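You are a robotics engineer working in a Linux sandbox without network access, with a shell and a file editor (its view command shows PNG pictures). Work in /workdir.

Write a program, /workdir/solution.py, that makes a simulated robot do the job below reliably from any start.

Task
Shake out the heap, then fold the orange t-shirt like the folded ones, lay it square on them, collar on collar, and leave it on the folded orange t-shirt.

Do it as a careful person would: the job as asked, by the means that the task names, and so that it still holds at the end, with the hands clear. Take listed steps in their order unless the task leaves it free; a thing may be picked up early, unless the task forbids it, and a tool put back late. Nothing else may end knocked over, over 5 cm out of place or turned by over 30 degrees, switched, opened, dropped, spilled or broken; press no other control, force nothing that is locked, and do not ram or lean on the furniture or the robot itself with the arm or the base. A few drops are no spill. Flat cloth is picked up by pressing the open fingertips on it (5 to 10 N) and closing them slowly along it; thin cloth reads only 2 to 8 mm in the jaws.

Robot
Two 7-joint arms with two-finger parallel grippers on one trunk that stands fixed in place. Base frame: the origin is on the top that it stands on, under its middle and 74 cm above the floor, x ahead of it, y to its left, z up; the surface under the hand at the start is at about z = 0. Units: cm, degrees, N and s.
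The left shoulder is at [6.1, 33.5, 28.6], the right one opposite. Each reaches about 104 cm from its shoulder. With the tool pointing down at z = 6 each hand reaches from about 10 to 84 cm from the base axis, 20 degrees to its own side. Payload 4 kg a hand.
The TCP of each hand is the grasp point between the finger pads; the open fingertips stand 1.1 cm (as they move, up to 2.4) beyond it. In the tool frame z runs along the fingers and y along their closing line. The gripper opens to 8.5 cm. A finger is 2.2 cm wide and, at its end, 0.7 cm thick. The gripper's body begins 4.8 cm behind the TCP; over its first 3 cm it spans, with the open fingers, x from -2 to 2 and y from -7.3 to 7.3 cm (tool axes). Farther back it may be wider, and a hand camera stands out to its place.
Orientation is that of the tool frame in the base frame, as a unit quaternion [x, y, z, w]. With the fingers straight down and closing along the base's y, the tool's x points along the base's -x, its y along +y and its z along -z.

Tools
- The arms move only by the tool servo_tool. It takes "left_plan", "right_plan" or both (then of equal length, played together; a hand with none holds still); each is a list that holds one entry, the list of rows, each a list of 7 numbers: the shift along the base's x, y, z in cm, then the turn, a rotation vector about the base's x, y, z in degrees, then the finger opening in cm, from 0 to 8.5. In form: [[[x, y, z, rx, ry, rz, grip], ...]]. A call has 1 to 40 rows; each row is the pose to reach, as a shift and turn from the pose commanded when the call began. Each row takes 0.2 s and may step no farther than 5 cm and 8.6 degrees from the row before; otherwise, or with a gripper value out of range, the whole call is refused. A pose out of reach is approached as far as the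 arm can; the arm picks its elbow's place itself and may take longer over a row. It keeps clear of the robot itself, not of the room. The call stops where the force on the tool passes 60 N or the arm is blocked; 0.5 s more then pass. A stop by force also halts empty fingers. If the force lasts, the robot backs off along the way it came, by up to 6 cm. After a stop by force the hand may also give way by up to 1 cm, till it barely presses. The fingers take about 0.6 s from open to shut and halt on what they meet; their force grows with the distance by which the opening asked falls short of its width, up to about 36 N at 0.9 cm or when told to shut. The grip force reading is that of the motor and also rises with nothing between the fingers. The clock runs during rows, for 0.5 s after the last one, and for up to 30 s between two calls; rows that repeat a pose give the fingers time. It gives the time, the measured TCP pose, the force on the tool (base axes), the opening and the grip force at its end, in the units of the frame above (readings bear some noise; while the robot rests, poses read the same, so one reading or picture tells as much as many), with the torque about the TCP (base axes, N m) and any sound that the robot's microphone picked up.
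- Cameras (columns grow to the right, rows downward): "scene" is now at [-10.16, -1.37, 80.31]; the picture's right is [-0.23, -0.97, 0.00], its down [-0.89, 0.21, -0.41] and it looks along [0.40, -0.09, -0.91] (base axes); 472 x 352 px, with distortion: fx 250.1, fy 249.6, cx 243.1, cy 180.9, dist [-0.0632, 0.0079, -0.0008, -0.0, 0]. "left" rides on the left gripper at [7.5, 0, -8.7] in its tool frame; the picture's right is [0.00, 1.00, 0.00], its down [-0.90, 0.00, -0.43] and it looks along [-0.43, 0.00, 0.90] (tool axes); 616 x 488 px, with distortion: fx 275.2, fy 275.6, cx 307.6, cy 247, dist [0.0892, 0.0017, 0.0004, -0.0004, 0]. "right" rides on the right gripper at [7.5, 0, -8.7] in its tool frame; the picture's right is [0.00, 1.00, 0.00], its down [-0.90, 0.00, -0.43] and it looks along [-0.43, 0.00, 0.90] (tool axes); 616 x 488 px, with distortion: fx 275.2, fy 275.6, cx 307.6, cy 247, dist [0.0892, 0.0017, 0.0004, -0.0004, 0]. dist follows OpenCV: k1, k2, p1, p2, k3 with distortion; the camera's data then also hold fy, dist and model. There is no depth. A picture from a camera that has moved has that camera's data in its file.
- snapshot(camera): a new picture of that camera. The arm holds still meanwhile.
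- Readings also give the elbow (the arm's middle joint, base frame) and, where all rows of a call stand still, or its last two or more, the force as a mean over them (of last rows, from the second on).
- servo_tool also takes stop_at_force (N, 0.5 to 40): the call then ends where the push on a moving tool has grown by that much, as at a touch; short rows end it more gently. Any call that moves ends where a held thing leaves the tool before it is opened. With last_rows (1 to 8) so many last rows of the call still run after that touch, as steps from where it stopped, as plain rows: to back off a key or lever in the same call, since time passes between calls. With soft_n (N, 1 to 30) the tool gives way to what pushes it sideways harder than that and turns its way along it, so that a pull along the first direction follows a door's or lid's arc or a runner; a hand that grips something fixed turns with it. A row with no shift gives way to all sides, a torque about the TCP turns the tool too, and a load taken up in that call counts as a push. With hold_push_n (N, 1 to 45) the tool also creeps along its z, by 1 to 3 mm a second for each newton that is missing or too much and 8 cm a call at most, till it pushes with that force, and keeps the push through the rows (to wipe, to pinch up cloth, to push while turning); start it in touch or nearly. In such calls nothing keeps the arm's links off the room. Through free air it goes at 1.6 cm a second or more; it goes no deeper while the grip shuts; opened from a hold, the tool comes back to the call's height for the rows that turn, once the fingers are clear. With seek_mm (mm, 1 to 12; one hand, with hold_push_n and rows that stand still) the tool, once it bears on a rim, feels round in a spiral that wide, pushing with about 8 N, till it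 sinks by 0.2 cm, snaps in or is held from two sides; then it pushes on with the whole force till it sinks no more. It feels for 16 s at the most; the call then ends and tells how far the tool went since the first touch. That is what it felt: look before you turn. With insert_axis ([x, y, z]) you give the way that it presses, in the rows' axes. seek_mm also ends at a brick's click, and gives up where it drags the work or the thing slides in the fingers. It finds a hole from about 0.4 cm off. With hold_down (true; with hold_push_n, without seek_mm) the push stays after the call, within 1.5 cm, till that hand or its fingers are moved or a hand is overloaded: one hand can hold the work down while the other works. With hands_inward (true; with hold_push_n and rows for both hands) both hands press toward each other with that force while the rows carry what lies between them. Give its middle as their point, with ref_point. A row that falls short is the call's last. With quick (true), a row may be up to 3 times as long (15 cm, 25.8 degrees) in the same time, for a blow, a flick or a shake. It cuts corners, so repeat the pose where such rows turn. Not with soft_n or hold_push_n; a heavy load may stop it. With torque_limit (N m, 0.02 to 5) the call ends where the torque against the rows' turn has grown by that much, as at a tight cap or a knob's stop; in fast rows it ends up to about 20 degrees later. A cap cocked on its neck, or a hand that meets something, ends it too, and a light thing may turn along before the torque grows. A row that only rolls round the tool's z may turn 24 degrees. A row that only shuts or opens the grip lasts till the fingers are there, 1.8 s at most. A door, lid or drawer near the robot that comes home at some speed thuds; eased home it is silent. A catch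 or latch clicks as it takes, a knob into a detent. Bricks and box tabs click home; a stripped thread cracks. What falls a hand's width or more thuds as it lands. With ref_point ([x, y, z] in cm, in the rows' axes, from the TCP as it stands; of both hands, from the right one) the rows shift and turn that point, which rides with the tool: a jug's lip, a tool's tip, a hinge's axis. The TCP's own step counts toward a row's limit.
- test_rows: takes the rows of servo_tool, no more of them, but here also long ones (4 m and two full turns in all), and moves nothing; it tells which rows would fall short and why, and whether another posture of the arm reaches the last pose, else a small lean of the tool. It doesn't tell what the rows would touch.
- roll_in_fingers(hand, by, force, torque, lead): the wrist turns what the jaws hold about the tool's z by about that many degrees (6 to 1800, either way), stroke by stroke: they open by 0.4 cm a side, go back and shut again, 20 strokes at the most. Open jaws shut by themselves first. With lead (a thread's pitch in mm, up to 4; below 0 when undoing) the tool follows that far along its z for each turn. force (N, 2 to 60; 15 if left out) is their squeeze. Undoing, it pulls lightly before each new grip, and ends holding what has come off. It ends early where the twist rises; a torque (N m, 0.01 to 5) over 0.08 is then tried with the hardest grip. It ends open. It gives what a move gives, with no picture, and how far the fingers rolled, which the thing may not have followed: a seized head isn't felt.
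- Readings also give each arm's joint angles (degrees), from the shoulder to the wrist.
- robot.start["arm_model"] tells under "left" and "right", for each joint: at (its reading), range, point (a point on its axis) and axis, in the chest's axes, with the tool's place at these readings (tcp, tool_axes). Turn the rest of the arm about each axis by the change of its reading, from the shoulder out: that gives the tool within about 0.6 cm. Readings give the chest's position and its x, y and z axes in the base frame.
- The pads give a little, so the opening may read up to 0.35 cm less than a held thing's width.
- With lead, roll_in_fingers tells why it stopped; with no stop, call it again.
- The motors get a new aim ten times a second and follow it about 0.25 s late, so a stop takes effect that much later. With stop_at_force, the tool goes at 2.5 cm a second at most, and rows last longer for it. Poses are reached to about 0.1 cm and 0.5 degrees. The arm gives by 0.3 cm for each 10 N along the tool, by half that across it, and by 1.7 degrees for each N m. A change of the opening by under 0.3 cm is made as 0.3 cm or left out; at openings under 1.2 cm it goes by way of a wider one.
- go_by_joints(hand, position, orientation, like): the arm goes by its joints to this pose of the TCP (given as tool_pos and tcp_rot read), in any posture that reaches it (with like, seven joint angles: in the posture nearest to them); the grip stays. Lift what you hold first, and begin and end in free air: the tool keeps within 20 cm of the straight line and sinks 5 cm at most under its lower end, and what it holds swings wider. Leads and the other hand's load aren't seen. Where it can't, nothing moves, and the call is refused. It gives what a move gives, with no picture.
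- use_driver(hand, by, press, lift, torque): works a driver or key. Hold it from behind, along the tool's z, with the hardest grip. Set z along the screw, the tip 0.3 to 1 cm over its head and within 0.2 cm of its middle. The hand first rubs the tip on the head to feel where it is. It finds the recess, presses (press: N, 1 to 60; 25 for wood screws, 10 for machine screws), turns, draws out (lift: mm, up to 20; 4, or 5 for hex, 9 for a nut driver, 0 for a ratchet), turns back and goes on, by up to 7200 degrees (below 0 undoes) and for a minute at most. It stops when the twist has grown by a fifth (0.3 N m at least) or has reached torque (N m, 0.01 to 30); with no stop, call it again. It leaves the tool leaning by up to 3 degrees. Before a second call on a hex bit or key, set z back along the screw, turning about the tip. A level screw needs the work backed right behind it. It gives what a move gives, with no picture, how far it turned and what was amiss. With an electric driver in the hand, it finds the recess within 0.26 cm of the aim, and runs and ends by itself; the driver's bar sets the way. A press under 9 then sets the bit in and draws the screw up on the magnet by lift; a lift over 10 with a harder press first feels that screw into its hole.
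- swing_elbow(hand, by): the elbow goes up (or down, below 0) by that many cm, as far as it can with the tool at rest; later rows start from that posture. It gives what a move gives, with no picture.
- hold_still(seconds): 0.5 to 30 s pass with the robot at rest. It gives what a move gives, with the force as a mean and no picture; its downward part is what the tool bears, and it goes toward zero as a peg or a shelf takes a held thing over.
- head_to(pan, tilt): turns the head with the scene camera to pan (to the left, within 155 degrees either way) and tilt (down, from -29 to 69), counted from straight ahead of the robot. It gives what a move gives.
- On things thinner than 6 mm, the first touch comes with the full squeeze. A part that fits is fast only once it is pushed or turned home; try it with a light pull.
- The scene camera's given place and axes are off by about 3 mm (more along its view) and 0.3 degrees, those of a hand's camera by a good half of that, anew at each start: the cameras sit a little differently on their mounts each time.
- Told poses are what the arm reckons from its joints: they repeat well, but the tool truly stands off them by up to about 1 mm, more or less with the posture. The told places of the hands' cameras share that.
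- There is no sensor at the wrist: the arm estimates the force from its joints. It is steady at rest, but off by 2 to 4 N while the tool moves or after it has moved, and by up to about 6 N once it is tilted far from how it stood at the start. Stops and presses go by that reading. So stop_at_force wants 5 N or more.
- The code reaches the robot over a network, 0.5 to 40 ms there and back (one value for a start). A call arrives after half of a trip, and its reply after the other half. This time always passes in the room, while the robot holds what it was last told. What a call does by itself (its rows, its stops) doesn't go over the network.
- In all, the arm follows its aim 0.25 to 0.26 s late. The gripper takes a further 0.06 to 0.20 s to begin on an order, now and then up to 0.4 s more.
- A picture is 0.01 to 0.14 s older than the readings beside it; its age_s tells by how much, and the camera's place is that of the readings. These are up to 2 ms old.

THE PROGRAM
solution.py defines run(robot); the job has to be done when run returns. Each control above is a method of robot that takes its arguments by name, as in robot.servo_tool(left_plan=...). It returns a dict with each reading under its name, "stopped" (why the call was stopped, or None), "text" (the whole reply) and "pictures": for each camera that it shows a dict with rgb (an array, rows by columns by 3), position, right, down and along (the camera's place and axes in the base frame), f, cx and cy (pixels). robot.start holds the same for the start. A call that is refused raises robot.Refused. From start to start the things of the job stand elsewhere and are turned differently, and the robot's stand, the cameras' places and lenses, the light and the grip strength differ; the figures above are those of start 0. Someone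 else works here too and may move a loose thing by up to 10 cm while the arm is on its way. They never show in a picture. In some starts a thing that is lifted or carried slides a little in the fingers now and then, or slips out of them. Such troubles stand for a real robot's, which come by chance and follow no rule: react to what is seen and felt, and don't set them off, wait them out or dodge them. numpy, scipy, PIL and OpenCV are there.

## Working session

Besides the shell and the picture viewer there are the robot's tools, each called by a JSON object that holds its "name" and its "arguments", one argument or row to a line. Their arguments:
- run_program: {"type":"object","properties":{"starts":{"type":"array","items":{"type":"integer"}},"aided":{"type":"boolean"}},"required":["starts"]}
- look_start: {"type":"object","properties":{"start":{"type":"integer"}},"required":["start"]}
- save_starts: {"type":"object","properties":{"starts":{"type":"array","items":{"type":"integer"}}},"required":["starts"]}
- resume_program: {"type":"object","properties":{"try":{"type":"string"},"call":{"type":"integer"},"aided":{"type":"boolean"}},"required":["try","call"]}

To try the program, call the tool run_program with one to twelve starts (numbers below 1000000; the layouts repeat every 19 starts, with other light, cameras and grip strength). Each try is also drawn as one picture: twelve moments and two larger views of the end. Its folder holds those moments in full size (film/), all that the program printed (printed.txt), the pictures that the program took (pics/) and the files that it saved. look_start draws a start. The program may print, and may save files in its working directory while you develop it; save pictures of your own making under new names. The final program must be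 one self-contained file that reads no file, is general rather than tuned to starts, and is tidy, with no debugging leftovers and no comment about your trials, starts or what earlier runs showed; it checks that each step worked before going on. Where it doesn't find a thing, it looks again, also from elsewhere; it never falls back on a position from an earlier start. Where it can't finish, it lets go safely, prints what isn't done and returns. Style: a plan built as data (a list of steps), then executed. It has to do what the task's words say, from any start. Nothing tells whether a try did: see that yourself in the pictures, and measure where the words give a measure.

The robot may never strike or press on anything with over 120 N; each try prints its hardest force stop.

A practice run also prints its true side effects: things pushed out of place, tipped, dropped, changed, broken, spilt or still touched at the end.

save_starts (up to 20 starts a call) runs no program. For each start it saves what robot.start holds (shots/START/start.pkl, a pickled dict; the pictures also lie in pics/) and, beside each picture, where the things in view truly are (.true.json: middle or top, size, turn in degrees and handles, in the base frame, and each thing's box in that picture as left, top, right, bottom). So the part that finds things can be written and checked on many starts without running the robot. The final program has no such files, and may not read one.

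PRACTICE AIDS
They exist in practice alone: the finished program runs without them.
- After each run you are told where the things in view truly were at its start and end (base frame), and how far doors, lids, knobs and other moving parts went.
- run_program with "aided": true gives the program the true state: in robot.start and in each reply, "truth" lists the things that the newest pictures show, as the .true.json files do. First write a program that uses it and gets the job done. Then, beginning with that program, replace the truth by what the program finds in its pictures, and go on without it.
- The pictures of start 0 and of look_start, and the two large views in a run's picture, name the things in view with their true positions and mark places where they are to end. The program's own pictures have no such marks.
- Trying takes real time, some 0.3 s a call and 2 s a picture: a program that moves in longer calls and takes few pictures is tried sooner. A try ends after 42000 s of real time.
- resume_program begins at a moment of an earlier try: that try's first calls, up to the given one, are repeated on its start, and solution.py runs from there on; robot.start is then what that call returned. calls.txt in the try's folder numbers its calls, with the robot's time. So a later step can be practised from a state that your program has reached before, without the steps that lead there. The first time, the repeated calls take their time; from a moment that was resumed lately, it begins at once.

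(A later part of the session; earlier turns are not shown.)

```bash
cd /workdir; wc -l dev/*.py
```

```text
    11 dev/b1.py
    73 dev/base.py
    88 dev/base2.py
    30 dev/cam.py
   150 dev/cloth.py
    31 dev/e1.py
    26 dev/elb.py
    44 dev/fake.py
    11 dev/go.py
    25 dev/ikfit.py
   173 dev/jit.py
    21 dev/kin.py
    19 dev/l1.py
    32 dev/l2.py
    24 dev/l3.py
    13 dev/mont.py
   273 dev/sim.py
   847 dev/sol.py
    40 dev/t1.py
    61 dev/x1.py
  1992 total
```

```bash
cd /workdir; sed -n 1,520p dev/sol.py
```

```text
"""Shake out a heaped t-shirt, fold it like those on the pile and lay it square on them.

The shirt is brought into both hands by its hem corners, shaken and laid open, front up. It is then
lifted by its middle and laid down doubled, and at last lifted along one side and laid on the pile
in an S, which turns both sides under. Lengths are in cm.
"""
import time  #D
from collections import namedtuple

import cv2
import numpy as np
from scipy.spatial.transform import Rotation

HANDS = ("left", "right")
SIDE = {"left": 1, "right": -1}
OTHER = {"left": "right", "right": "left"}
AHEAD, LEFT, UP = np.eye(3)
HAND_LENGTH = 31.0                       # from the wrist to the TCP
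WRIST_REACH = (29.0, 68.0)               # from the shoulder, with a margin
HAND_CAMERA = np.array([7.5, 0.0, -8.7])
EASY_POSTURE = [0, 0, 0, 90, 0, 90, 0]
GRIP_DEPTH = 2.0                         # from the TCP to where held cloth leaves the fingers
PINCH_GAP = 4.5
EMPTY_GAP = 0.1

# The shirt's pattern: u toward its left sleeve, v toward its collar, from the middle of the print.
HALF_OUTLINE = [(0, 16.3), (4, 17), (8, 19), (9.6, 17.4), (21.7, 12.5), (36.9, 2.9), (30.1, -10.1),
                (25, -9.3), (24, -17), (24, -47)]
STRIPES = [(-22, -17), (-33.5, -28)]
PRINT_SIZE = (10.3, 2.3)                 # half its width and height
HEM_CORNER = np.array([24.0, -47.0])
COLLAR_TIP = np.array([8.0, 19.0])
SIDE_FOLD = 13.75
CROSS_FOLD = -17.3
PILE_HEIGHT = 3.7
PATTERN_CORNER = np.array([-60.0, -70.0])
PATTERN_SCALE = 4                        # pixels per cm
BARE, CLOTH, STRIPE, PRINT = range(4)

SHOW = (51, 4, 72)                       # where the hands hold the shirt up before the head
MAX_ROUNDS = 5

Pose = namedtuple("Pose", "point rot grip", defaults=(None, None, None))


class Setback(Exception):
    """A step did not work; the shirt has to be taken up afresh."""


def note(*a):  #D
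    print(*[np.round(x, 2).tolist() if isinstance(x, (np.ndarray, float)) else x for x in a], flush=True)  #D


def unit(vector):
    return np.asarray(vector, float) / np.linalg.norm(vector)


def level(vector):
    return np.asarray(vector, float) * (1, 1, 0)


def turned(vector, degrees):
    return Rotation.from_euler("z", degrees, degrees=True).apply(vector)


class Frame(namedtuple("Frame", "origin u v")):
    """A plane in the room, with the axes of the shirt's pattern."""

    def at(self, u, v, up=0.0):
        return self.origin + np.multiply.outer(u, self.u) + np.multiply.outer(v, self.v) + up * UP

    def grid(self, us, vs):
        return self.at(*np.meshgrid(us, vs))

    def place_of(self, point):
        return np.stack([(point - self.origin) @ self.u, (point - self.origin) @ self.v], -1)


# ---------------------------------------------------------------- seeing

def draw_pattern(half_width=99.0, bottom=-99.0):
    """The flat shirt as a map of BARE, CLOTH, STRIPE and PRINT, cut off at the given folds."""
    outline = np.array(HALF_OUTLINE + [(-u, v) for u, v in HALF_OUTLINE[:0:-1]])
    image = np.zeros((110 * PATTERN_SCALE, 120 * PATTERN_SCALE), np.uint8)
    cv2.fillPoly(image, [np.round((outline - PATTERN_CORNER) * PATTERN_SCALE).astype(np.int32)], CLOTH)
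    v, u = np.indices(image.shape) / PATTERN_SCALE + PATTERN_CORNER[::-1, None, None]
    for low, high in STRIPES:
        image[(v > low) & (v < high) & (image > 0)] = STRIPE
    image[(abs(u) < PRINT_SIZE[0]) & (abs(v) < PRINT_SIZE[1])] = PRINT
    image[(abs(u) > half_width) | (v < bottom)] = BARE
    return image


OPEN = draw_pattern()
DOUBLED = draw_pattern(bottom=CROSS_FOLD)
FOLDED = draw_pattern(SIDE_FOLD, CROSS_FOLD)
CLEARANCE = cv2.distanceTransform((OPEN == BARE).astype(np.uint8), cv2.DIST_L2, 5) / PATTERN_SCALE


def pattern_at(pattern, places):
    index = np.round((places - PATTERN_CORNER) * PATTERN_SCALE).astype(int)
    return pattern[index[..., 1].clip(0, pattern.shape[0] - 1), index[..., 0].clip(0, pattern.shape[1] - 1)]


def hang_length(place):
    """How long the shirt hangs from this place."""
    return np.linalg.norm(np.array(HALF_OUTLINE) - (-abs(place[0]), place[1]), axis=1).max()


def colours(picture, points):
    """What the picture shows at a 2-D array of points in the room; black outside its view."""
    ray = points - picture["position"]
    depth = np.maximum(ray @ picture["along"], 1e-3)
    x, y = ray @ picture["right"] / depth, ray @ picture["down"] / depth
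    k1, k2, p1, p2, k3 = picture["dist"]
    r = np.minimum(x * x + y * y, 3)
    gain = 1 + r * (k1 + r * (k2 + r * k3))
    column = (x * gain + 2 * p1 * x * y + p2 * (r + 2 * x * x)) * picture["f"] + picture["cx"]
    row = (y * gain + 2 * p2 * x * y + p1 * (r + 2 * y * y)) * picture["fy"] + picture["cy"]
    column[r >= 3] = -9
    return cv2.remap(picture["rgb"], column.astype(np.float32), row.astype(np.float32),
                     cv2.INTER_LINEAR).astype(np.float32)


def is_orange(rgb):
    red, green, blue = np.moveaxis(rgb + 4, -1, 0)
    return (red > 1.42 * green) & (green > 1.3 * blue) & (red > 60)


def evidence(rgb):
    """1 where orange cloth shows, -1 where something else does, 0 where it is dark or out of view."""
    return np.where(is_orange(rgb), 1, np.where(rgb[..., 0] > 85, -1, 0)).astype(np.float32)


def over_pile(pile, points, margin):
    u, v = np.moveaxis(pile.place_of(points), -1, 0)
    return (abs(u) < SIDE_FOLD + margin) & (v > CROSS_FOLD - margin) & (v < COLLAR_TIP[1] + margin)


def before_pile(pile, picture, points, margin=2.5):
    """Which of the points have the pile behind them, as the picture's camera sees them."""
    ray = points - picture["position"]
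    reach = (PILE_HEIGHT / 2 - picture["position"][2]) / np.minimum(ray[..., 2], -1e-3)
    return over_pile(pile, picture["position"] + ray * reach[..., None], margin)


def match(picture, pattern, guess, centre, half, slack, turns, pile=None, scale=2):
    """Shift and turn a level frame till the window centre +- half of the pattern fits the picture.

    Gives the frame and the share of the window that agrees less the share that does not.
    """
    us, vs = (np.arange(-size * scale, size * scale + 1) / scale for size in half)
    kinds = pattern_at(pattern, np.stack(np.meshgrid(us, vs), -1) + centre)
    wanted = np.choose(kinds, [-1, 1, -1, 0]).astype(np.float32)
    us, vs = (np.arange(-(size + slack) * scale, (size + slack) * scale + 1) / scale for size in half)
    best = (guess, -1.0)
    for degrees in turns:
        window = Frame(guess.at(*centre), turned(guess.u, degrees), turned(guess.v, degrees))
        points = window.grid(us, vs)
        seen = evidence(colours(picture, points))
        if pile is not None:
            seen[before_pile(pile, picture, points, 1.5) & (seen > 0)] = 0
        fits = cv2.GaussianBlur(cv2.matchTemplate(seen, wanted, cv2.TM_CCORR), (3, 3), 0) / abs(wanted).sum()
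        _, score, _, spot = cv2.minMaxLoc(fits)
        if score > best[1]:
            best = (window._replace(origin=window.at(*(np.array(spot) / scale - slack - centre))), score)
    return best


def match_pile(picture, guess, slack, turn):
    centre, half = np.array([0.0, 1.0]), (18, 22)
    rough, _ = match(picture, FOLDED, guess, centre, half, slack, range(-turn, turn + 1, 5), scale=1)
    return match(picture, FOLDED, rough, centre, half, 2, np.arange(-3.5, 3.6, 0.7), scale=4)


def loose_cloth(picture, pile, centre, half, scale):
    """The largest stretch of orange beside the pile: its mask, and the table point of each pixel."""
    xs, ys = (np.arange(-size, size, 1 / scale) for size in half)
    points = Frame(level(centre) + 0.5 * UP, AHEAD, LEFT).grid(xs, ys)
    mask = is_orange(colours(picture, points)) & ~before_pile(pile, picture, points)
    mask = cv2.morphologyEx(mask.astype(np.uint8), cv2.MORPH_OPEN, np.ones((scale, scale), np.uint8))
    _, parts = cv2.connectedComponents(cv2.dilate(mask, np.ones((7 * scale, 7 * scale), np.uint8)))
    sizes = np.bincount(parts[mask > 0], minlength=2)
    return mask * (parts == max(1, sizes.argmax())), points


def outer_corner(mask, points, scale, outward, sharpness, inset, past=0.0):
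    """A point just inside the corner that stands out most in the given direction, or so far past it."""
    outlines, _ = cv2.findContours(mask.astype(np.uint8), cv2.RETR_EXTERNAL, cv2.CHAIN_APPROX_NONE)
    inside = points[cv2.distanceTransform(mask.astype(np.uint8), cv2.DIST_L2, 5) > inset * scale]
    if not len(inside):
        return None
    corners, merits = [], []
    for outline in outlines:
        if cv2.contourArea(outline) > 12 * scale ** 2:
            rim = points[outline[:, 0, 1], outline[:, 0, 0]]
            bend = (np.roll(rim, 3 * scale, 0) + np.roll(rim, -3 * scale, 0)) / 2 - rim
            merit = rim @ outward + sharpness * np.linalg.norm(bend, axis=1)
            corners.append(rim[(merit.argmax() + round(past * scale)) % len(rim)])
            merits.append(merit.max())
    if not corners:
        return None
    return level(inside[np.linalg.norm(inside - corners[np.argmax(merits)], axis=1).argmin()])


def hanging_tip(pictures, top):
    """The lowest tip of what hangs from top: where the outlines in all the pictures meet."""
    offsets = np.arange(-14.0, 14.1, 0.8)
    x, y = (a.ravel() for a in np.meshgrid(offsets, offsets))
    heights = np.arange(9.0, top[2] - 20, 0.7)
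    points = level(top) + np.stack(np.broadcast_arrays(x, y, heights[:, None]), -1)
    votes = np.array([evidence(colours(picture, points)) for picture in pictures])
    solid = (votes.min(0) >= 0) & (votes.sum(0) >= 2)
    runs = np.flatnonzero(np.convolve(solid.sum(1) >= 2, np.ones(8), "valid") == 8)
    if not len(runs):
        return None
    near_tip = slice(runs[0] + 1, runs[0] + 4)
    return level(points[near_tip][solid[near_tip]].mean(0)) + UP * heights[runs[0]]


def sharpened_tip(pictures, tip):
    """Where the rays to the cloth's lowest point cross, in close pictures taken level with the tip."""
    normal, moment = 0.002 * np.eye(3), 0.002 * tip
    for picture in pictures:
        across = unit(np.cross(tip - picture["position"], UP))
        points = Frame(tip, across, UP).grid(np.arange(-10, 10, 0.15), np.arange(-4, 6, 0.15))
        mask = cv2.morphologyEx(is_orange(colours(picture, points)).astype(np.uint8), cv2.MORPH_OPEN, np.ones((3, 3)))
        _, parts = cv2.connectedComponents(mask)
        hanging = points[np.isin(parts, parts[-1][mask[-1] > 0])]
        if len(hanging):
            lowest = hanging[hanging[:, 2].argmin()]
            end = hanging[np.linalg.norm((hanging - lowest) * (1, 1, 2.5), axis=1) < 3]
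            ray = unit(level(end.mean(0)) + UP * lowest[2] - picture["position"])
            off_ray = np.eye(3) - np.outer(ray, ray)
            normal, moment = normal + off_ray, moment + off_ray @ picture["position"]
    return np.linalg.solve(normal, moment)


def ridge_sag(picture, left, right):
    """How far the top of the cloth between the hands sags in the middle."""
    span = np.linalg.norm(right - left)
    shares, depths = np.linspace(0.2, 0.8, 25), np.arange(-6, 30, 0.25)
    seen = is_orange(colours(picture, Frame(left, unit(right - left), -UP).grid(shares * span, depths)))
    solid = cv2.erode(seen.astype(np.uint8), np.ones((5, 1), np.uint8)) > 0
    tops = np.where(solid.any(0), depths[solid.argmax(0)] - 0.5, depths[-1])
    return float(np.percentile(tops / (4 * shares * (1 - shares)), 35))


def flap_places(ends, span, side, along, depth):
    """The pattern's places on one of the two flaps that hang from the line between the held ends."""
    line = (ends[1] - ends[0]) / span
    down = side * unit([-line[1], line[0]])
    return ends[0] + along[..., None] * line + depth[..., None] * down


def hanging_look(ends, span, side, along, depth):
    """What shows of a shirt so held, with the given side's flap in front; and where that flap is."""
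    near, far = (pattern_at(OPEN, flap_places(ends, span, k, along, depth)) for k in (side, -side))
    return np.where(near != BARE, near, far), near != BARE


def read_hold(picture, pile, left, right, sag):
    """Which places of the pattern the two hands hold, and how well that explains the picture."""
    span = np.linalg.norm(right - left)
    plane = Frame(left, unit(right - left), -UP)

    def hanging(step):
        along, depth = np.meshgrid(np.arange(-14, span + 14, step), np.arange(0, 70, step))
        droop = sag * np.maximum(0, 4 * along / span * (1 - along / span)) * np.maximum(0, 1 - depth / 35)
        return along, depth, plane.at(along, depth + droop)

    along, depth, points = hanging(1.25)
    seen = is_orange(colours(picture, points))
    counts = ~(before_pile(pile, picture, points) & seen)
    along, depth, seen = along[counts], depth[counts], seen[counts]

    def merit(ends, side):
        kinds, _ = hanging_look(ends, span, side, along, depth)
        drawn = (kinds == CLOTH) | (kinds == PRINT)
        slack = np.linalg.norm(ends[1] - ends[0]) - span - 2
        return (drawn & seen).sum() / max(1, (drawn | seen).sum()) - 0.0006 * slack ** 2

    def refined(score, ends, side):
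        for step in (3, 1.5, 0.75):
            for _ in range(5):
                tries = [ends + step * way.reshape(2, 2) for way in np.vstack([np.eye(4), -np.eye(4)])]
                scores = [merit(other, side) for other in tries]
                if max(scores) <= score:
                    break
                score, ends = max(scores), tries[np.argmax(scores)]
        return score, ends, side

    marks = [(22.5, -45.5), (12, -45.5), (34, 2), (30, -8), (20, 11), (7.5, 17), (0, 15), (22, -25)]
    pairs = [np.array([a, b], float) for a in marks for b in marks + [(-u, v) for u, v in marks if u]]
    seeds = [(merit(ends, side), ends, side) for ends in pairs for side in (1, -1)
             if -8 < np.linalg.norm(ends[1] - ends[0]) - span < 14]
    if not seeds:
        return None, 0.0
    seeds.sort(key=lambda seed: -seed[0])
    score, ends, side = max((refined(*seed) for seed in seeds[:6]), key=lambda fit: fit[0])

    # The outline cannot tell a hold from its mirror image; the print, on the front alone, can.
    along, depth, points = hanging(0.33)
    kinds, in_front = hanging_look(ends, span, side, along, depth)
    patch = kinds == PRINT
    if patch.any():
        front_shows = (in_front[patch].mean() > 0.3) == (side < 0)
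        around = cv2.dilate(patch.astype(np.uint8), np.ones((15, 15), np.uint8)) > 0
        ink = (lettering(colours(picture, points)) & around).sum() / patch.sum()
        note("ink", float(ink), "patch", patch.sum() / 9, "side", side, front_shows)  #D
        if (ink > 0.1) != front_shows:
            ends = ends * (-1, 1)
    return dict(zip(HANDS, ends)), score


def lettering(rgb):
    """Thin marks that are darker and greyer than the orange cloth around them."""
    ground = cv2.morphologyEx(rgb[..., 0] - rgb[..., 2], cv2.MORPH_CLOSE, np.ones((7, 7), np.uint8))
    bright = cv2.morphologyEx(rgb[..., 0], cv2.MORPH_CLOSE, np.ones((7, 7), np.uint8))
    dimmed = rgb[..., 0] / (bright + 1)
    faded = (rgb[..., 0] - rgb[..., 2]) / np.maximum(ground, 1)
    return (ground > 0.5 * bright) & (dimmed < 0.8) & (faded < 0.9 * dimmed)


# ---------------------------------------------------------------- moving

def fingertip(gap):
    """How far the fingertips stand beyond the TCP."""
    return float(np.interp(gap, [0, 2, 4, 6, 8.5], [2.4, 2.33, 2.14, 1.8, 1.1]))


def tool_rotation(jaws, fingers):
    jaws = unit(jaws - fingers * (jaws @ fingers))
    return Rotation.from_matrix(np.stack([np.cross(jaws, fingers), jaws, fingers], 1))


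class Arms:
    """Moves both hands through lists of poses and watches what they hold."""

    def __init__(self, robot):
        self.robot = robot
        self.state = robot.start
        self.shoulder = {h: np.array([6.05, 33.5 * SIDE[h], 28.6]) for h in HANDS}
        self.pose = {h: self.measured(h, 8.5) for h in HANDS}
        self.holding = set()
        self.t0 = time.time()  #D

    def measured(self, hand, grip):
        return Pose(np.array(self.state[hand + "_tool_pos"]), Rotation.from_quat(self.state[hand + "_tcp_rot"]), grip)

    def tip(self, hand):
        pose = self.pose[hand]
        return pose.point + pose.rot.apply(UP) * GRIP_DEPTH

    def span(self):
        return np.linalg.norm(self.tip("left") - self.tip("right"))

    def push(self, hand):
        return self.state[hand + "_contact_force"][2]

    def picture(self, camera):
        reply = self.robot.snapshot(camera=camera)
        self.log("snap " + camera, reply, True)  #D
        picture = dict(reply["pictures"][camera])
        picture.update({key: np.array(picture[key]) for key in ("position", "right", "down", "along")})
        return picture

    def log(self, tag, s, short=False):  #D
        t = [t for t in s.get("truth") or [] if "work" in t["name"]]  #D
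        print(f"[{time.time() - self.t0:.0f}s sim {s.get('time_s', '')}] {tag} {(s.get('stopped') or '')[:100]}", *([] if short else [f"\n   {h[0]} {np.round(s[h + '_tool_pos'], 1).tolist()} F{s[h + '_contact_force']} gap {s[h + '_finger_gap']} q{np.round(s[h + '_joint angles']).astype(int).tolist()}" for h in HANDS]), *([f"T {t[0]['own_corners']} {t[0]['neck']} {t[0].get('lies_open')}"] if t and short else []), flush=True)  #D

    def aim(self, hand, point, fingers=-UP, camera=None, grip=None):
        """The pose at point whose fingers are as near to the given direction as the wrist allows."""
        line = point - self.shoulder[hand]
        far, fingers = np.linalg.norm(line), unit(fingers)
        least, most = (np.arccos(np.clip((far ** 2 + HAND_LENGTH ** 2 - reach ** 2) / (2 * far * HAND_LENGTH), -1, 1))
                       for reach in WRIST_REACH)
        angle = np.clip(np.arccos(fingers @ line / far), least, most)
        fingers = unit(line) * np.cos(angle) + unit(fingers - line * (fingers @ line) / far ** 2) * np.sin(angle)
        camera = line - HAND_LENGTH * fingers if camera is None else camera
        return Pose(point, tool_rotation(np.cross(camera, UP), fingers), grip)

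    def bearing(self, hand, point, fingers, camera=None):
        """The like pose that has the held cloth at point."""
        pose = self.aim(hand, point - unit(fingers) * GRIP_DEPTH, fingers, camera)
        return pose._replace(point=point - pose.rot.apply(UP) * GRIP_DEPTH)

    def flat_rotation(self, hand, point, camera):
        """A rotation with both fingertips level at point, the camera as near as may be to that side."""
        options = []
        for turn in range(-90, 91, 10):
            facing = turned(unit(level(camera)), turn)
            for lean in range(-44, 45, 4):
                fingers = facing * np.sin(np.radians(lean)) - UP * np.cos(np.radians(lean))
                reach = [np.linalg.norm(point + UP * z - HAND_LENGTH * fingers - self.shoulder[hand]) for z in (2, 10)]
                strain = max(0, WRIST_REACH[0] - 1 - min(reach)) + max(0, max(reach) - WRIST_REACH[1] - 1)
                options.append((abs(turn) + 1.5 * abs(lean) + 100 * strain, facing, fingers))
        _, facing, fingers = min(options, key=lambda option: option[0])
        return tool_rotation(np.cross(facing, UP), fingers)

    def move(self, *ways, pace=4.8, turn=8.4):
        """Go through the ways, each a dict of Poses by hand; it may set its own "pace" or "rows"."""
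        hands = [h for h in HANDS if any(h in way for way in ways)]
        rows = [{h: self.pose[h] for h in hands}]
        for way in ways:
            old = rows[-1]
            new = {h: Pose(*(a if b is None else b for a, b in zip(old[h], way.get(h, Pose())))) for h in hands}
            spin = {h: (new[h].rot * old[h].rot.inv()).as_rotvec() for h in hands}
            count = int(np.ceil(max([way.get("rows", 1)]
                                    + [np.linalg.norm(new[h].point - old[h].point) / way.get("pace", pace) for h in hands]
                                    + [np.degrees(np.linalg.norm(spin[h])) / turn for h in hands])))
            rows += [{h: Pose(old[h].point + (new[h].point - old[h].point) * share,
                              Rotation.from_rotvec(spin[h] * share) * old[h].rot, new[h].grip) for h in hands}
                     for share in np.arange(1, count + 1) / count]
        for first in range(1, len(rows), 40):
            self.play(rows[first:first + 40], quick=pace > 4.8 or turn > 8.4)

    def play(self, rows, quick):
        plans = {h + "_plan": [[[*map(float, row[h].point - self.pose[h].point),
                                 *map(float, (row[h].rot * self.pose[h].rot.inv()).as_rotvec(degrees=True)),
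                                 float(row[h].grip)] for row in rows]] for h in rows[0]}
        t = self.robot.test_rows(**plans)["text"]  #D
        if "short" in t: print("TEST", t[:400])  #D
        self.state = self.robot.servo_tool(quick=quick, **plans)
        self.log(f"{len(rows)} rows", self.state)  #D
        miss = 0.0
        for hand, goal in rows[-1].items():
            reached = self.measured(hand, goal.grip)
            off = np.linalg.norm(reached.point - goal.point)
            there = off < 1 and (reached.rot * goal.rot.inv()).magnitude() < 0.06 and not self.state["stopped"]
            self.pose[hand] = goal if there else reached
            miss = max(miss, off)
            if goal.grip > 1:
                self.holding.discard(hand)
        lost = {h for h in self.holding if self.state[h + "_finger_gap"] < EMPTY_GAP}
        self.holding -= lost
        if lost:
            raise Setback("the shirt slipped out of the fingers")
        if self.state["stopped"] or miss > 4:
            raise Setback(self.state["stopped"] or "a hand did not get to its place")

    def swift(self, *ways):
        self.move(*ways, pace=9, turn=15)

    def carry(self, *ways):
        self.move(*ways, pace=7, turn=12)

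    def wait(self, seconds):
        self.state = self.robot.hold_still(seconds=seconds)

    def unwind(self, hand, pose):
        """Take the empty hand to the pose with all its joints near the middle of their ranges."""
        try:
            self.state = self.robot.go_by_joints(hand=hand, position=pose.point.tolist(),
                                                 orientation=pose.rot.as_quat().tolist(), like=EASY_POSTURE)
            self.log("joints", self.state)  #D
            self.pose[hand] = self.measured(hand, self.pose[hand].grip)
        except self.robot.Refused as refusal:
            print("REFUSED", refusal)  #D
            self.swift({hand: pose})

    def overhead(self, hand, target, height):
        """The pose that puts this hand's camera over the target."""
        camera = unit(level(target - self.shoulder[hand]))
        point = level(target) + UP * (height - 9) - camera * 6
        rot = self.aim(hand, point, 0.18 * camera - UP).rot
        return self.aim(hand, level(target) + UP * height - rot.apply(HAND_CAMERA), 0.18 * camera - UP, grip=8.5)

    def hover(self, hand, point, camera, height=20):
        """The pose over point from which the hand looks at it before it pinches there."""
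        rot = self.flat_rotation(hand, point, camera)
        return self.aim(hand, point + UP * height, rot.apply(UP), np.cross(UP, rot.apply(LEFT)), PINCH_GAP)

    def pinch(self, spots):
        """Press the open fingertips on the cloth and close them along it; spots: point and camera side."""
        rots = {h: self.flat_rotation(h, *spots[h]) for h in spots}
        sunk = {h: 0.05 for h in spots}

        def touch(gap, up=0.0, **extra):
            return {**extra, **{h: Pose(spots[h][0] - rot.apply([0, 0, fingertip(gap)])
                                        + UP * (up - sunk[h] + abs(rot.apply(AHEAD)[2])), rot, gap)
                                for h, rot in rots.items()}}

        free = {h: self.push(h) for h in spots}
        self.swift(touch(PINCH_GAP, 7), touch(PINCH_GAP, 2, rows=1), touch(PINCH_GAP, pace=1.05))
        for _ in range(6):
            push = {h: self.push(h) - free[h] for h in spots}
            note("push", push)  #D
            if all(2.5 < force < 14 for force in push.values()):
                break
            for hand, force in push.items():
                sunk[hand] += np.clip((8 - force) * 0.03, -1, 0.25)
            self.move(touch(PINCH_GAP))
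        self.move(touch(3), touch(1.5), touch(0, 0.1))
        return self.took(*spots)

    def took(self, *hands):
        full = {h for h in hands if self.state[h + "_finger_gap"] > EMPTY_GAP}
        self.holding |= full
        return full == set(hands)

    def letting_go(self, hands, shift, gap=PINCH_GAP, start=None):
        """The ways that open these hands where they are and then draw them off the cloth."""
        start = start or self.pose
        return [{"rows": 3, **{h: Pose(grip=gap) for h in hands}},
                {"pace": 4.8, **{h: Pose(start[h].point + shift) for h in hands}}]


# ---------------------------------------------------------------- the job

class Job:
    """The steps of the job and what they hand on to each other."""

    def __init__(self, robot):
        self.arms = Arms(robot)
        self.pile = None                 # the frame of the pile's top shirt
        self.shirt = None                # the frame of the shirt while it lies spread
        self.hold = None                 # the places of the pattern that the hands hold

    def beside_pile(self, x, offset):
```

```bash
cd /workdir; sed -n 520,860p dev/sol.py
```

```text
    def beside_pile(self, x, offset):
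        """The table point at this x that lies by offset to the left of the pile's middle line."""
        point = self.pile.at(offset, 0.0)
        return level(point + self.pile.v * (x - point[0]) / self.pile.v[0])

    def pair(self, x, y, z, span, lean=0.6, cameras=False, **extra):
        """Both hands side by side, span apart; with cameras, these face each other."""
        way = dict(extra)
        for hand, side in SIDE.items():
            point = np.array([x, y + side * span / 2, z], float)
            point[2] = max(z, 2.5 + PILE_HEIGHT * over_pile(self.pile, point, 5))
            way[hand] = self.arms.bearing(hand, point, AHEAD * lean - LEFT * side * 0.35 - UP,
                                          -LEFT * side if cameras else None)
        return way

    def find_pile(self):
        arms = self.arms
        for hand in HANDS:
            arms.unwind(hand, arms.overhead(hand, np.array([44, 48.0 * SIDE[hand], 0]), 55))
        anywhere = Frame(np.array([42, 0, PILE_HEIGHT]), LEFT, -AHEAD)
        for pan in (0, -30, 30):
            arms.robot.head_to(pan=pan, tilt=58)
            pile, score = match_pile(arms.picture("scene"), anywhere, 55, 30)
            note("pile", pile.origin, float(np.degrees(np.arctan2(-pile.u[0], pile.u[1]))), score)  #D
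            if score > 0.75:
                break
        else:
            raise Setback("the pile is not in sight")
        hand = "left" if pile.origin[1] > 30 else "right"
        arms.swift({hand: arms.overhead(hand, pile.at(0.0, 1.0), 58)})
        closer, score = match_pile(arms.picture(hand), pile, 12, 10)
        note("pile", closer.origin, float(np.degrees(np.arctan2(-closer.u[0], closer.u[1]))), score)  #D
        self.pile = closer if score > 0.75 else pile
        arms.robot.head_to(pan=8, tilt=41)

    def find_shirt(self):
        """The middle of the shirt where it lies beside the pile, or None."""
        best, most = None, 60
        for camera in (*HANDS, "scene"):
            mask, points = loose_cloth(self.arms.picture(camera), self.pile, np.array([35.0, 0, 0]), (42, 110), 1)
            if mask.sum() > most:
                best, most = level(points[mask > 0].mean(0)), mask.sum()
        return best

    def take_edge(self):
        arms = self.arms
        if arms.holding:
            return
        for attempt in range(5):
            middle = self.find_shirt()
            if middle is None:
                raise Setback("the shirt is not in sight")
            hand = "left" if middle[1] > -10 else "right"
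            outward = turned([-0.6, -0.8, 0], (0, 0, -70, 140, 70)[attempt])
            arms.swift({hand: arms.overhead(hand, middle + 4 * outward, 48), OTHER[hand]: self.aside(OTHER[hand])})
            spot = None
            for _ in range(4):
                mask, points = loose_cloth(arms.picture(hand), self.pile, middle, (40, 45), 4)
                before = spot
                corner, spot, beyond = (outer_corner(mask, points, 4, outward, 1.5, 1.2, past) for past in (0, 2.4, 4))
                note("edge", corner, spot, beyond)  #D
                if spot is None:
                    break
                camera = self.handy_side(hand, spot, np.cross(beyond - corner + 0.01 * LEFT, UP))
                if before is not None and np.linalg.norm(spot - before) < 4:
                    break
                arms.swift({hand: arms.hover(hand, spot, camera, 24)})
            if spot is not None and arms.pinch({hand: (spot, camera)}):
                return
            arms.swift({hand: arms.overhead(hand, middle, 55)})
        raise Setback("the shirt could not be pinched")

    def handy_side(self, hand, point, axis):
        """That end of the axis on which the hand's camera rides with less of a roll of the wrist."""
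        return axis * (1 if axis @ (point - self.arms.shoulder[hand]) > 0 else -1)

    def aside(self, hand):
        return self.arms.aim(hand, np.array([42, 42.0 * SIDE[hand], 42]), AHEAD * 0.4 - UP, grip=8.5)

    def take_lowest(self, holder):
        """Hang the shirt from one hand, take its lowest tip with the other and spread it out."""
        arms, taker, side = self.arms, OTHER[holder], SIDE[holder]
        spots = [self.beside_pile(42, 27 * side), self.beside_pile(42, -38 * side)]
        spots[0][1] = side * max(spots[0][1] * side, 8)
        foot = min(spots, key=lambda spot: abs(spot[1] - 12 * side))
        toward = LEFT * side

        def viewing(tip, back, aside=0.0):
            return arms.aim(taker, tip + UP * 6 - toward * back + AHEAD * aside, toward - 0.15 * UP, -toward, 8.5)

        def reaching(tip, back):
            fingers = unit(toward + UP * np.clip((tip[2] - 17) / 28, -0.15, 0.4))
            return arms.aim(taker, tip + UP * 1.4 - fingers * back, fingers, -toward, 8.5)

        start, tip = arms.pose[holder].point, foot + UP * (28 if arms.pose[holder].point[2] < 30 else 22)
        ways = [{holder: arms.aim(holder, foot + UP * 95, [1, -0.3 * side, -0.2]), taker: viewing(tip, 19, 17)}]
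        if start[2] < 30:
            ways[:0] = [{holder: Pose(start + UP * 7)},
                        {holder: arms.aim(holder, foot + UP * 36, [0.3, 0, -1]), taker: viewing(tip + UP * 5, 32, 17)}]
        arms.carry(*ways)
        for attempt in range(5):
            if attempt:
                arms.carry({taker: viewing(foot + UP * tip[2], 19, 17)})
            arms.wait(0.8)
            aslant = arms.picture(taker)
            guess, tip = tip, hanging_tip([aslant, arms.picture("scene")], arms.tip(holder))
            note("tip", tip)  #D
            if tip is None or abs(tip[2] - guess[2]) > 4:
                tip = foot + UP * min(guess[2] + 15, 60) if tip is None else tip
                continue
            arms.swift({taker: viewing(level(tip + foot) / 2 + UP * tip[2], 16)})
            close = [aslant, arms.picture(taker)]
            guess, tip = tip, hanging_tip(close + [arms.picture("scene")], arms.tip(holder))
            note("tip", tip)  #D
            if tip is None:
                tip = guess
                continue
            tip = sharpened_tip(close, tip)
            note("tip", tip)  #D
            arms.move({taker: reaching(tip, 11)}, {taker: reaching(tip, -0.3)}, {}, {taker: Pose(grip=0), "rows": 3})
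            if arms.took(taker):
                break
            arms.carry({taker: reaching(tip, 15)})
        else:
            raise Setback("the hanging shirt could not be gripped")
        arms.carry(self.pair(*SHOW, arms.span() - 3.5, 1.2), {})

    def look_at_hold(self):
        """Draw the shirt taut between the hands and read from its look where they hold it."""
        arms = self.arms
        for tries_left in (3, 2, 1, 0):
            picture = arms.picture("scene")
            sag, span = ridge_sag(picture, arms.tip("left"), arms.tip("right")), arms.span()
            note("sag", sag, span)  #D
            if sag < 0.062 * span or not tries_left:
                break
            slack = 8 * sag ** 2 / (3 * span)
            arms.move(self.pair(*SHOW, span + np.clip(slack - 0.4, 0.7, 5), 1.2, rows=2), {})
        self.hold, score = read_hold(picture, self.pile, arms.tip("left"), arms.tip("right"), sag)
        note("hold", self.hold, score)  #D
        return score > 0.55

    def at_hem(self, hand):
        return np.linalg.norm(self.hold[hand] - HEM_CORNER * (SIDE[hand], 1)) < 10

    def hang_of(self, place):
        """How far from the left hand and how deep a place hangs, and whether no other flap covers it."""
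        ends = np.array([self.hold[h] for h in HANDS])
        span = np.linalg.norm(ends[1] - ends[0])
        line = (ends[1] - ends[0]) / span
        along, depth = (place - ends[0]) @ line, (place - ends[0]) @ [-line[1], line[0]]
        behind = flap_places(ends, span, -np.sign(depth), along, abs(depth))
        return along, abs(depth), abs(depth) > 20 and -4 < along < span + 8 and pattern_at(CLEARANCE, behind) > 3

    def next_regrip(self):
        """The hand and the place of the pattern that bring the hold nearer to the hem, or None."""
        wrong = [h for h in HANDS if not self.at_hem(h)]
        options = [(h, HEM_CORNER * (SIDE[h], 1)) for h in wrong]
        options += [(h, COLLAR_TIP * (side, 1)) for h in wrong for side in (SIDE[h], -SIDE[h])
                    if np.linalg.norm(abs(self.hold[OTHER[h]]) - abs(HEM_CORNER)) < 10]
        for hand, place in options:
            if np.linalg.norm(place - self.hold[OTHER[hand]]) > 39.5 and self.hang_of(place)[2]:
                return hand, place
        return None

    def regrip(self, hand, place):
        """Trail the shirt on the table so that the place lies bare, and take it there with this hand."""
        arms = self.arms
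        along, depth, _ = self.hang_of(place)
        span = arms.span()
        along *= span / np.linalg.norm(self.hold["left"] - self.hold["right"])
        spots = [self.beside_pile(49, offset) for offset in (27, 37, -27)]
        spot = min(spots, key=lambda s: abs(s[1] + along - span / 2) + 3 * max(0, -SIDE[hand] * s[1] - 20))
        y = spot[1] + along - span / 2
        arms.move(self.pair(spot[0] + 24, y, depth + 13, span, 1.2, pace=6.5), self.pair(spot[0] + 7, y, depth + 1, span, 0.8),
                  self.pair(spot[0] - 29, y, max(7, depth - 27), span, 0.1),
                  self.pair(spot[0] - 31, y, 8, span, 0), pace=5.5, turn=10)
        camera = spot - arms.shoulder[hand]
        arms.swift(*arms.letting_go([hand], UP * 9, 6), {hand: arms.hover(hand, spot, camera, 26)})

        line = unit(self.hold["right"] - self.hold["left"])
        down = unit(place - self.hold["left"] - line * ((place - self.hold["left"]) @ line))
        bisector = unit(np.sign(place) if place[1] < 0 else [0.2 * np.sign(place[0]), 1])
        outward = unit(AHEAD * (bisector @ down + 0.5) - LEFT * (bisector @ line))
        for _ in range(2):
            mask, points = loose_cloth(arms.picture(hand), self.pile, spot, (16, 13 if place[1] < 0 else 9), 4)
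            corner = outer_corner(mask, points, 4, outward, 0.5, 1.7)
            note("corner", corner, "expected", spot, outward)  #D
            if corner is not None and arms.pinch({hand: (corner, self.handy_side(hand, corner, np.cross(outward, UP)))}):
                break
            arms.swift({hand: arms.hover(hand, spot, camera, 30)})
        else:
            raise Setback("the corner could not be pinched")
        self.hold[hand] = place - 2.5 * bisector
        span = 0.8 * np.linalg.norm(self.hold["left"] - self.hold["right"])
        arms.carry({hand: Pose(arms.pose[hand].point + UP * 8)},
                   self.pair(42, y * 0.6, 40, min(span, 36), 0.4), self.pair(*SHOW, span, 1.2), {})

    def take_hem(self):
        arms = self.arms
        newest, kept = "right", None
        for _ in range(6):
            if len(arms.holding) == 1:
                newest = OTHER[min(arms.holding)]
                self.take_lowest(OTHER[newest])
            known = self.look_at_hold()
            if known and all(self.at_hem(h) for h in HANDS):
                return
            move = self.next_regrip() if known else None
            if move:
                newest, kept = move[0], None
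                self.regrip(*move)
            else:
                outermost = max(HANDS, key=lambda h: hang_length(self.hold[h])) if known else newest
                kept = outermost if outermost != kept else newest
                arms.carry(*arms.letting_go([OTHER[kept]], LEFT * SIDE[kept] * -8, 8.5))
        raise Setback("the hem corners were not found")

    def shake(self):
        span = self.arms.span()
        up, down = (self.pair(x, 4, z, span, 1.2, rows=1) for x, z in ((54, 84), (48, 73)))
        self.arms.move(*[up, {}, down, {}] * 2, self.pair(*SHOW, span, 1.2, rows=3), pace=14, turn=20)
        self.look_at_hold()

    def lay_open(self):
        arms = self.arms
        span = arms.span()
        y = max(self.beside_pile(x, 41)[1] for x in (35, 52))
        y = y if y < 62 else self.beside_pile(49, 0)[1]
        arms.move(self.pair(30, y, 72, span, 1.2), self.pair(16, y, 67, span, 1.0, pace=3.5),
                  self.pair(74, y, 7, span, 0.8), pace=5.5, turn=10)
        self.shirt = Frame(np.array([33, y, 0.2]), LEFT, -AHEAD)

    def take_middle(self):
        arms = self.arms
        places = {h: np.array([22.0 * SIDE[h], CROSS_FOLD]) for h in HANDS}
        cameras = {h: -LEFT * SIDE[h] for h in HANDS}
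        arms.swift(*arms.letting_go(HANDS, UP * 9, 6),
                   {h: arms.hover(h, level(self.shirt.at(*places[h])), cameras[h], 24) for h in HANDS})
        arms.picture("scene")  #D
        spots = {}
        for hand in HANDS:
            frame, score = match(arms.picture(hand), OPEN, self.shirt, places[hand] - (0, 6), (9, 13), 10,
                                 range(-15, 16, 3), self.pile)
            spots[hand] = level(frame.at(*places[hand]))
            note("middle", hand, spots[hand], score)  #D
            if score < 0.5:
                raise Setback("the shirt does not lie open")
        across = spots["left"] - spots["right"]
        if not arms.pinch({h: (spots[h], -across * SIDE[h]) for h in HANDS}):
            raise Setback("the shirt's sides could not be pinched")
        self.hold = places

    def lay_doubled(self):
        arms = self.arms
        middle, span = (arms.tip("left") + arms.tip("right")) / 2, arms.span() - 0.5
        y = self.beside_pile(35, 40)[1]
        if y > 20:
            y = min(self.beside_pile(x, -21)[1] for x in (22, 48))
        y -= SIDE_FOLD
        arms.move({h: Pose(arms.pose[h].point + UP * 6) for h in HANDS},
                  self.pair(middle[0] - 6, middle[1], 41, span, 0, True, pace=7),
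                  self.pair(24, y, 41, span, 0, True), self.pair(17, y, 37, span, 0, True, pace=3),
                  self.pair(51.5, y, 2.5, span, -0.4, True), pace=5, turn=10)
        self.shirt = Frame(np.array([51.5 + CROSS_FOLD, y, 0.3]), LEFT, -AHEAD)

    def take_side(self):
        arms = self.arms
        near = "left" if self.pile.origin[1] < 5 else "right"
        self.hold = {near: np.array([SIDE_FOLD, 9.5]), OTHER[near]: np.array([SIDE_FOLD, CROSS_FOLD + 4])}
        arms.swift(*arms.letting_go(HANDS, UP * 9 + AHEAD * 3, 3.5),
                   {"left": arms.overhead("left", self.shirt.at(8.0, 2.0), 52), "right": self.aside("right")})
        arms.picture("scene")  #D
        frame, score = match(arms.picture("left"), DOUBLED, self.shirt, np.array([2.0, 1.0]), (26, 22), 5,
                             np.arange(-6, 6.1, 1.5), self.pile, scale=3)
        note("doubled", frame.origin, frame.u, "expected", self.shirt.origin, score)  #D
        if score < 0.5:
            raise Setback("the shirt does not lie doubled")
        self.shirt = frame
        spots = {h: (level(frame.at(*self.hold[h])) + 0.1 * UP, -frame.v) for h in HANDS}
        arms.swift({"left": arms.hover("left", *spots["left"], 14)}, {"right": arms.hover("right", *spots["right"], 14)})
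        if not arms.pinch(spots):
            raise Setback("the doubled shirt could not be pinched")

    def lay_on_pile(self):
        arms, pile = self.arms, self.pile

        def line(u, up, lean, **extra):
            return {**extra, **{h: arms.bearing(h, pile.at(u, self.hold[h][1], up), -UP - pile.u * lean * SIDE[h], -pile.v)
                                for h in HANDS}}

        clear = {h: arms.bearing(h, arms.tip(h) + UP * 30, -UP - LEFT * 0.4 * SIDE[h], AHEAD) for h in HANDS}
        arms.move({h: Pose(arms.pose[h].point + UP * 6) for h in HANDS}, clear, line(16, 54, 0.7))
        arms.picture("scene")  #D
        arms.move(line(12, 51.3, 0.7), line(-14, 26.6, 0.6), line(13, 1.5, 0.2))
        arms.picture("scene")  #D
        arms.swift(*arms.letting_go(HANDS, UP * 9 + pile.u * 3, 4))

    def check(self):
        arms = self.arms
        arms.swift({"left": self.aside("left")}, {"right": arms.overhead("right", self.pile.at(0.0, 1.0), 50)})
        arms.picture("right")
        arms.picture("scene")


PLAN = [
    ("find the pile", Job.find_pile),
    ("take the shirt by its edge", Job.take_edge),
    ("take it by both hem corners", Job.take_hem),
    ("shake it out", Job.shake),
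    ("lay it open", Job.lay_open),
    ("take it by its middle", Job.take_middle),
    ("lay it down doubled", Job.lay_doubled),
    ("take it along one side", Job.take_side),
    ("fold it onto the pile", Job.lay_on_pile),
    ("check it", Job.check),
]


def run(robot):
    job = Job(robot)
    for name, step in PLAN:
        print("==", name)  #D
        try:
            step(job)
        except Setback as setback:
            print("not done:", name, setback)
            return
```

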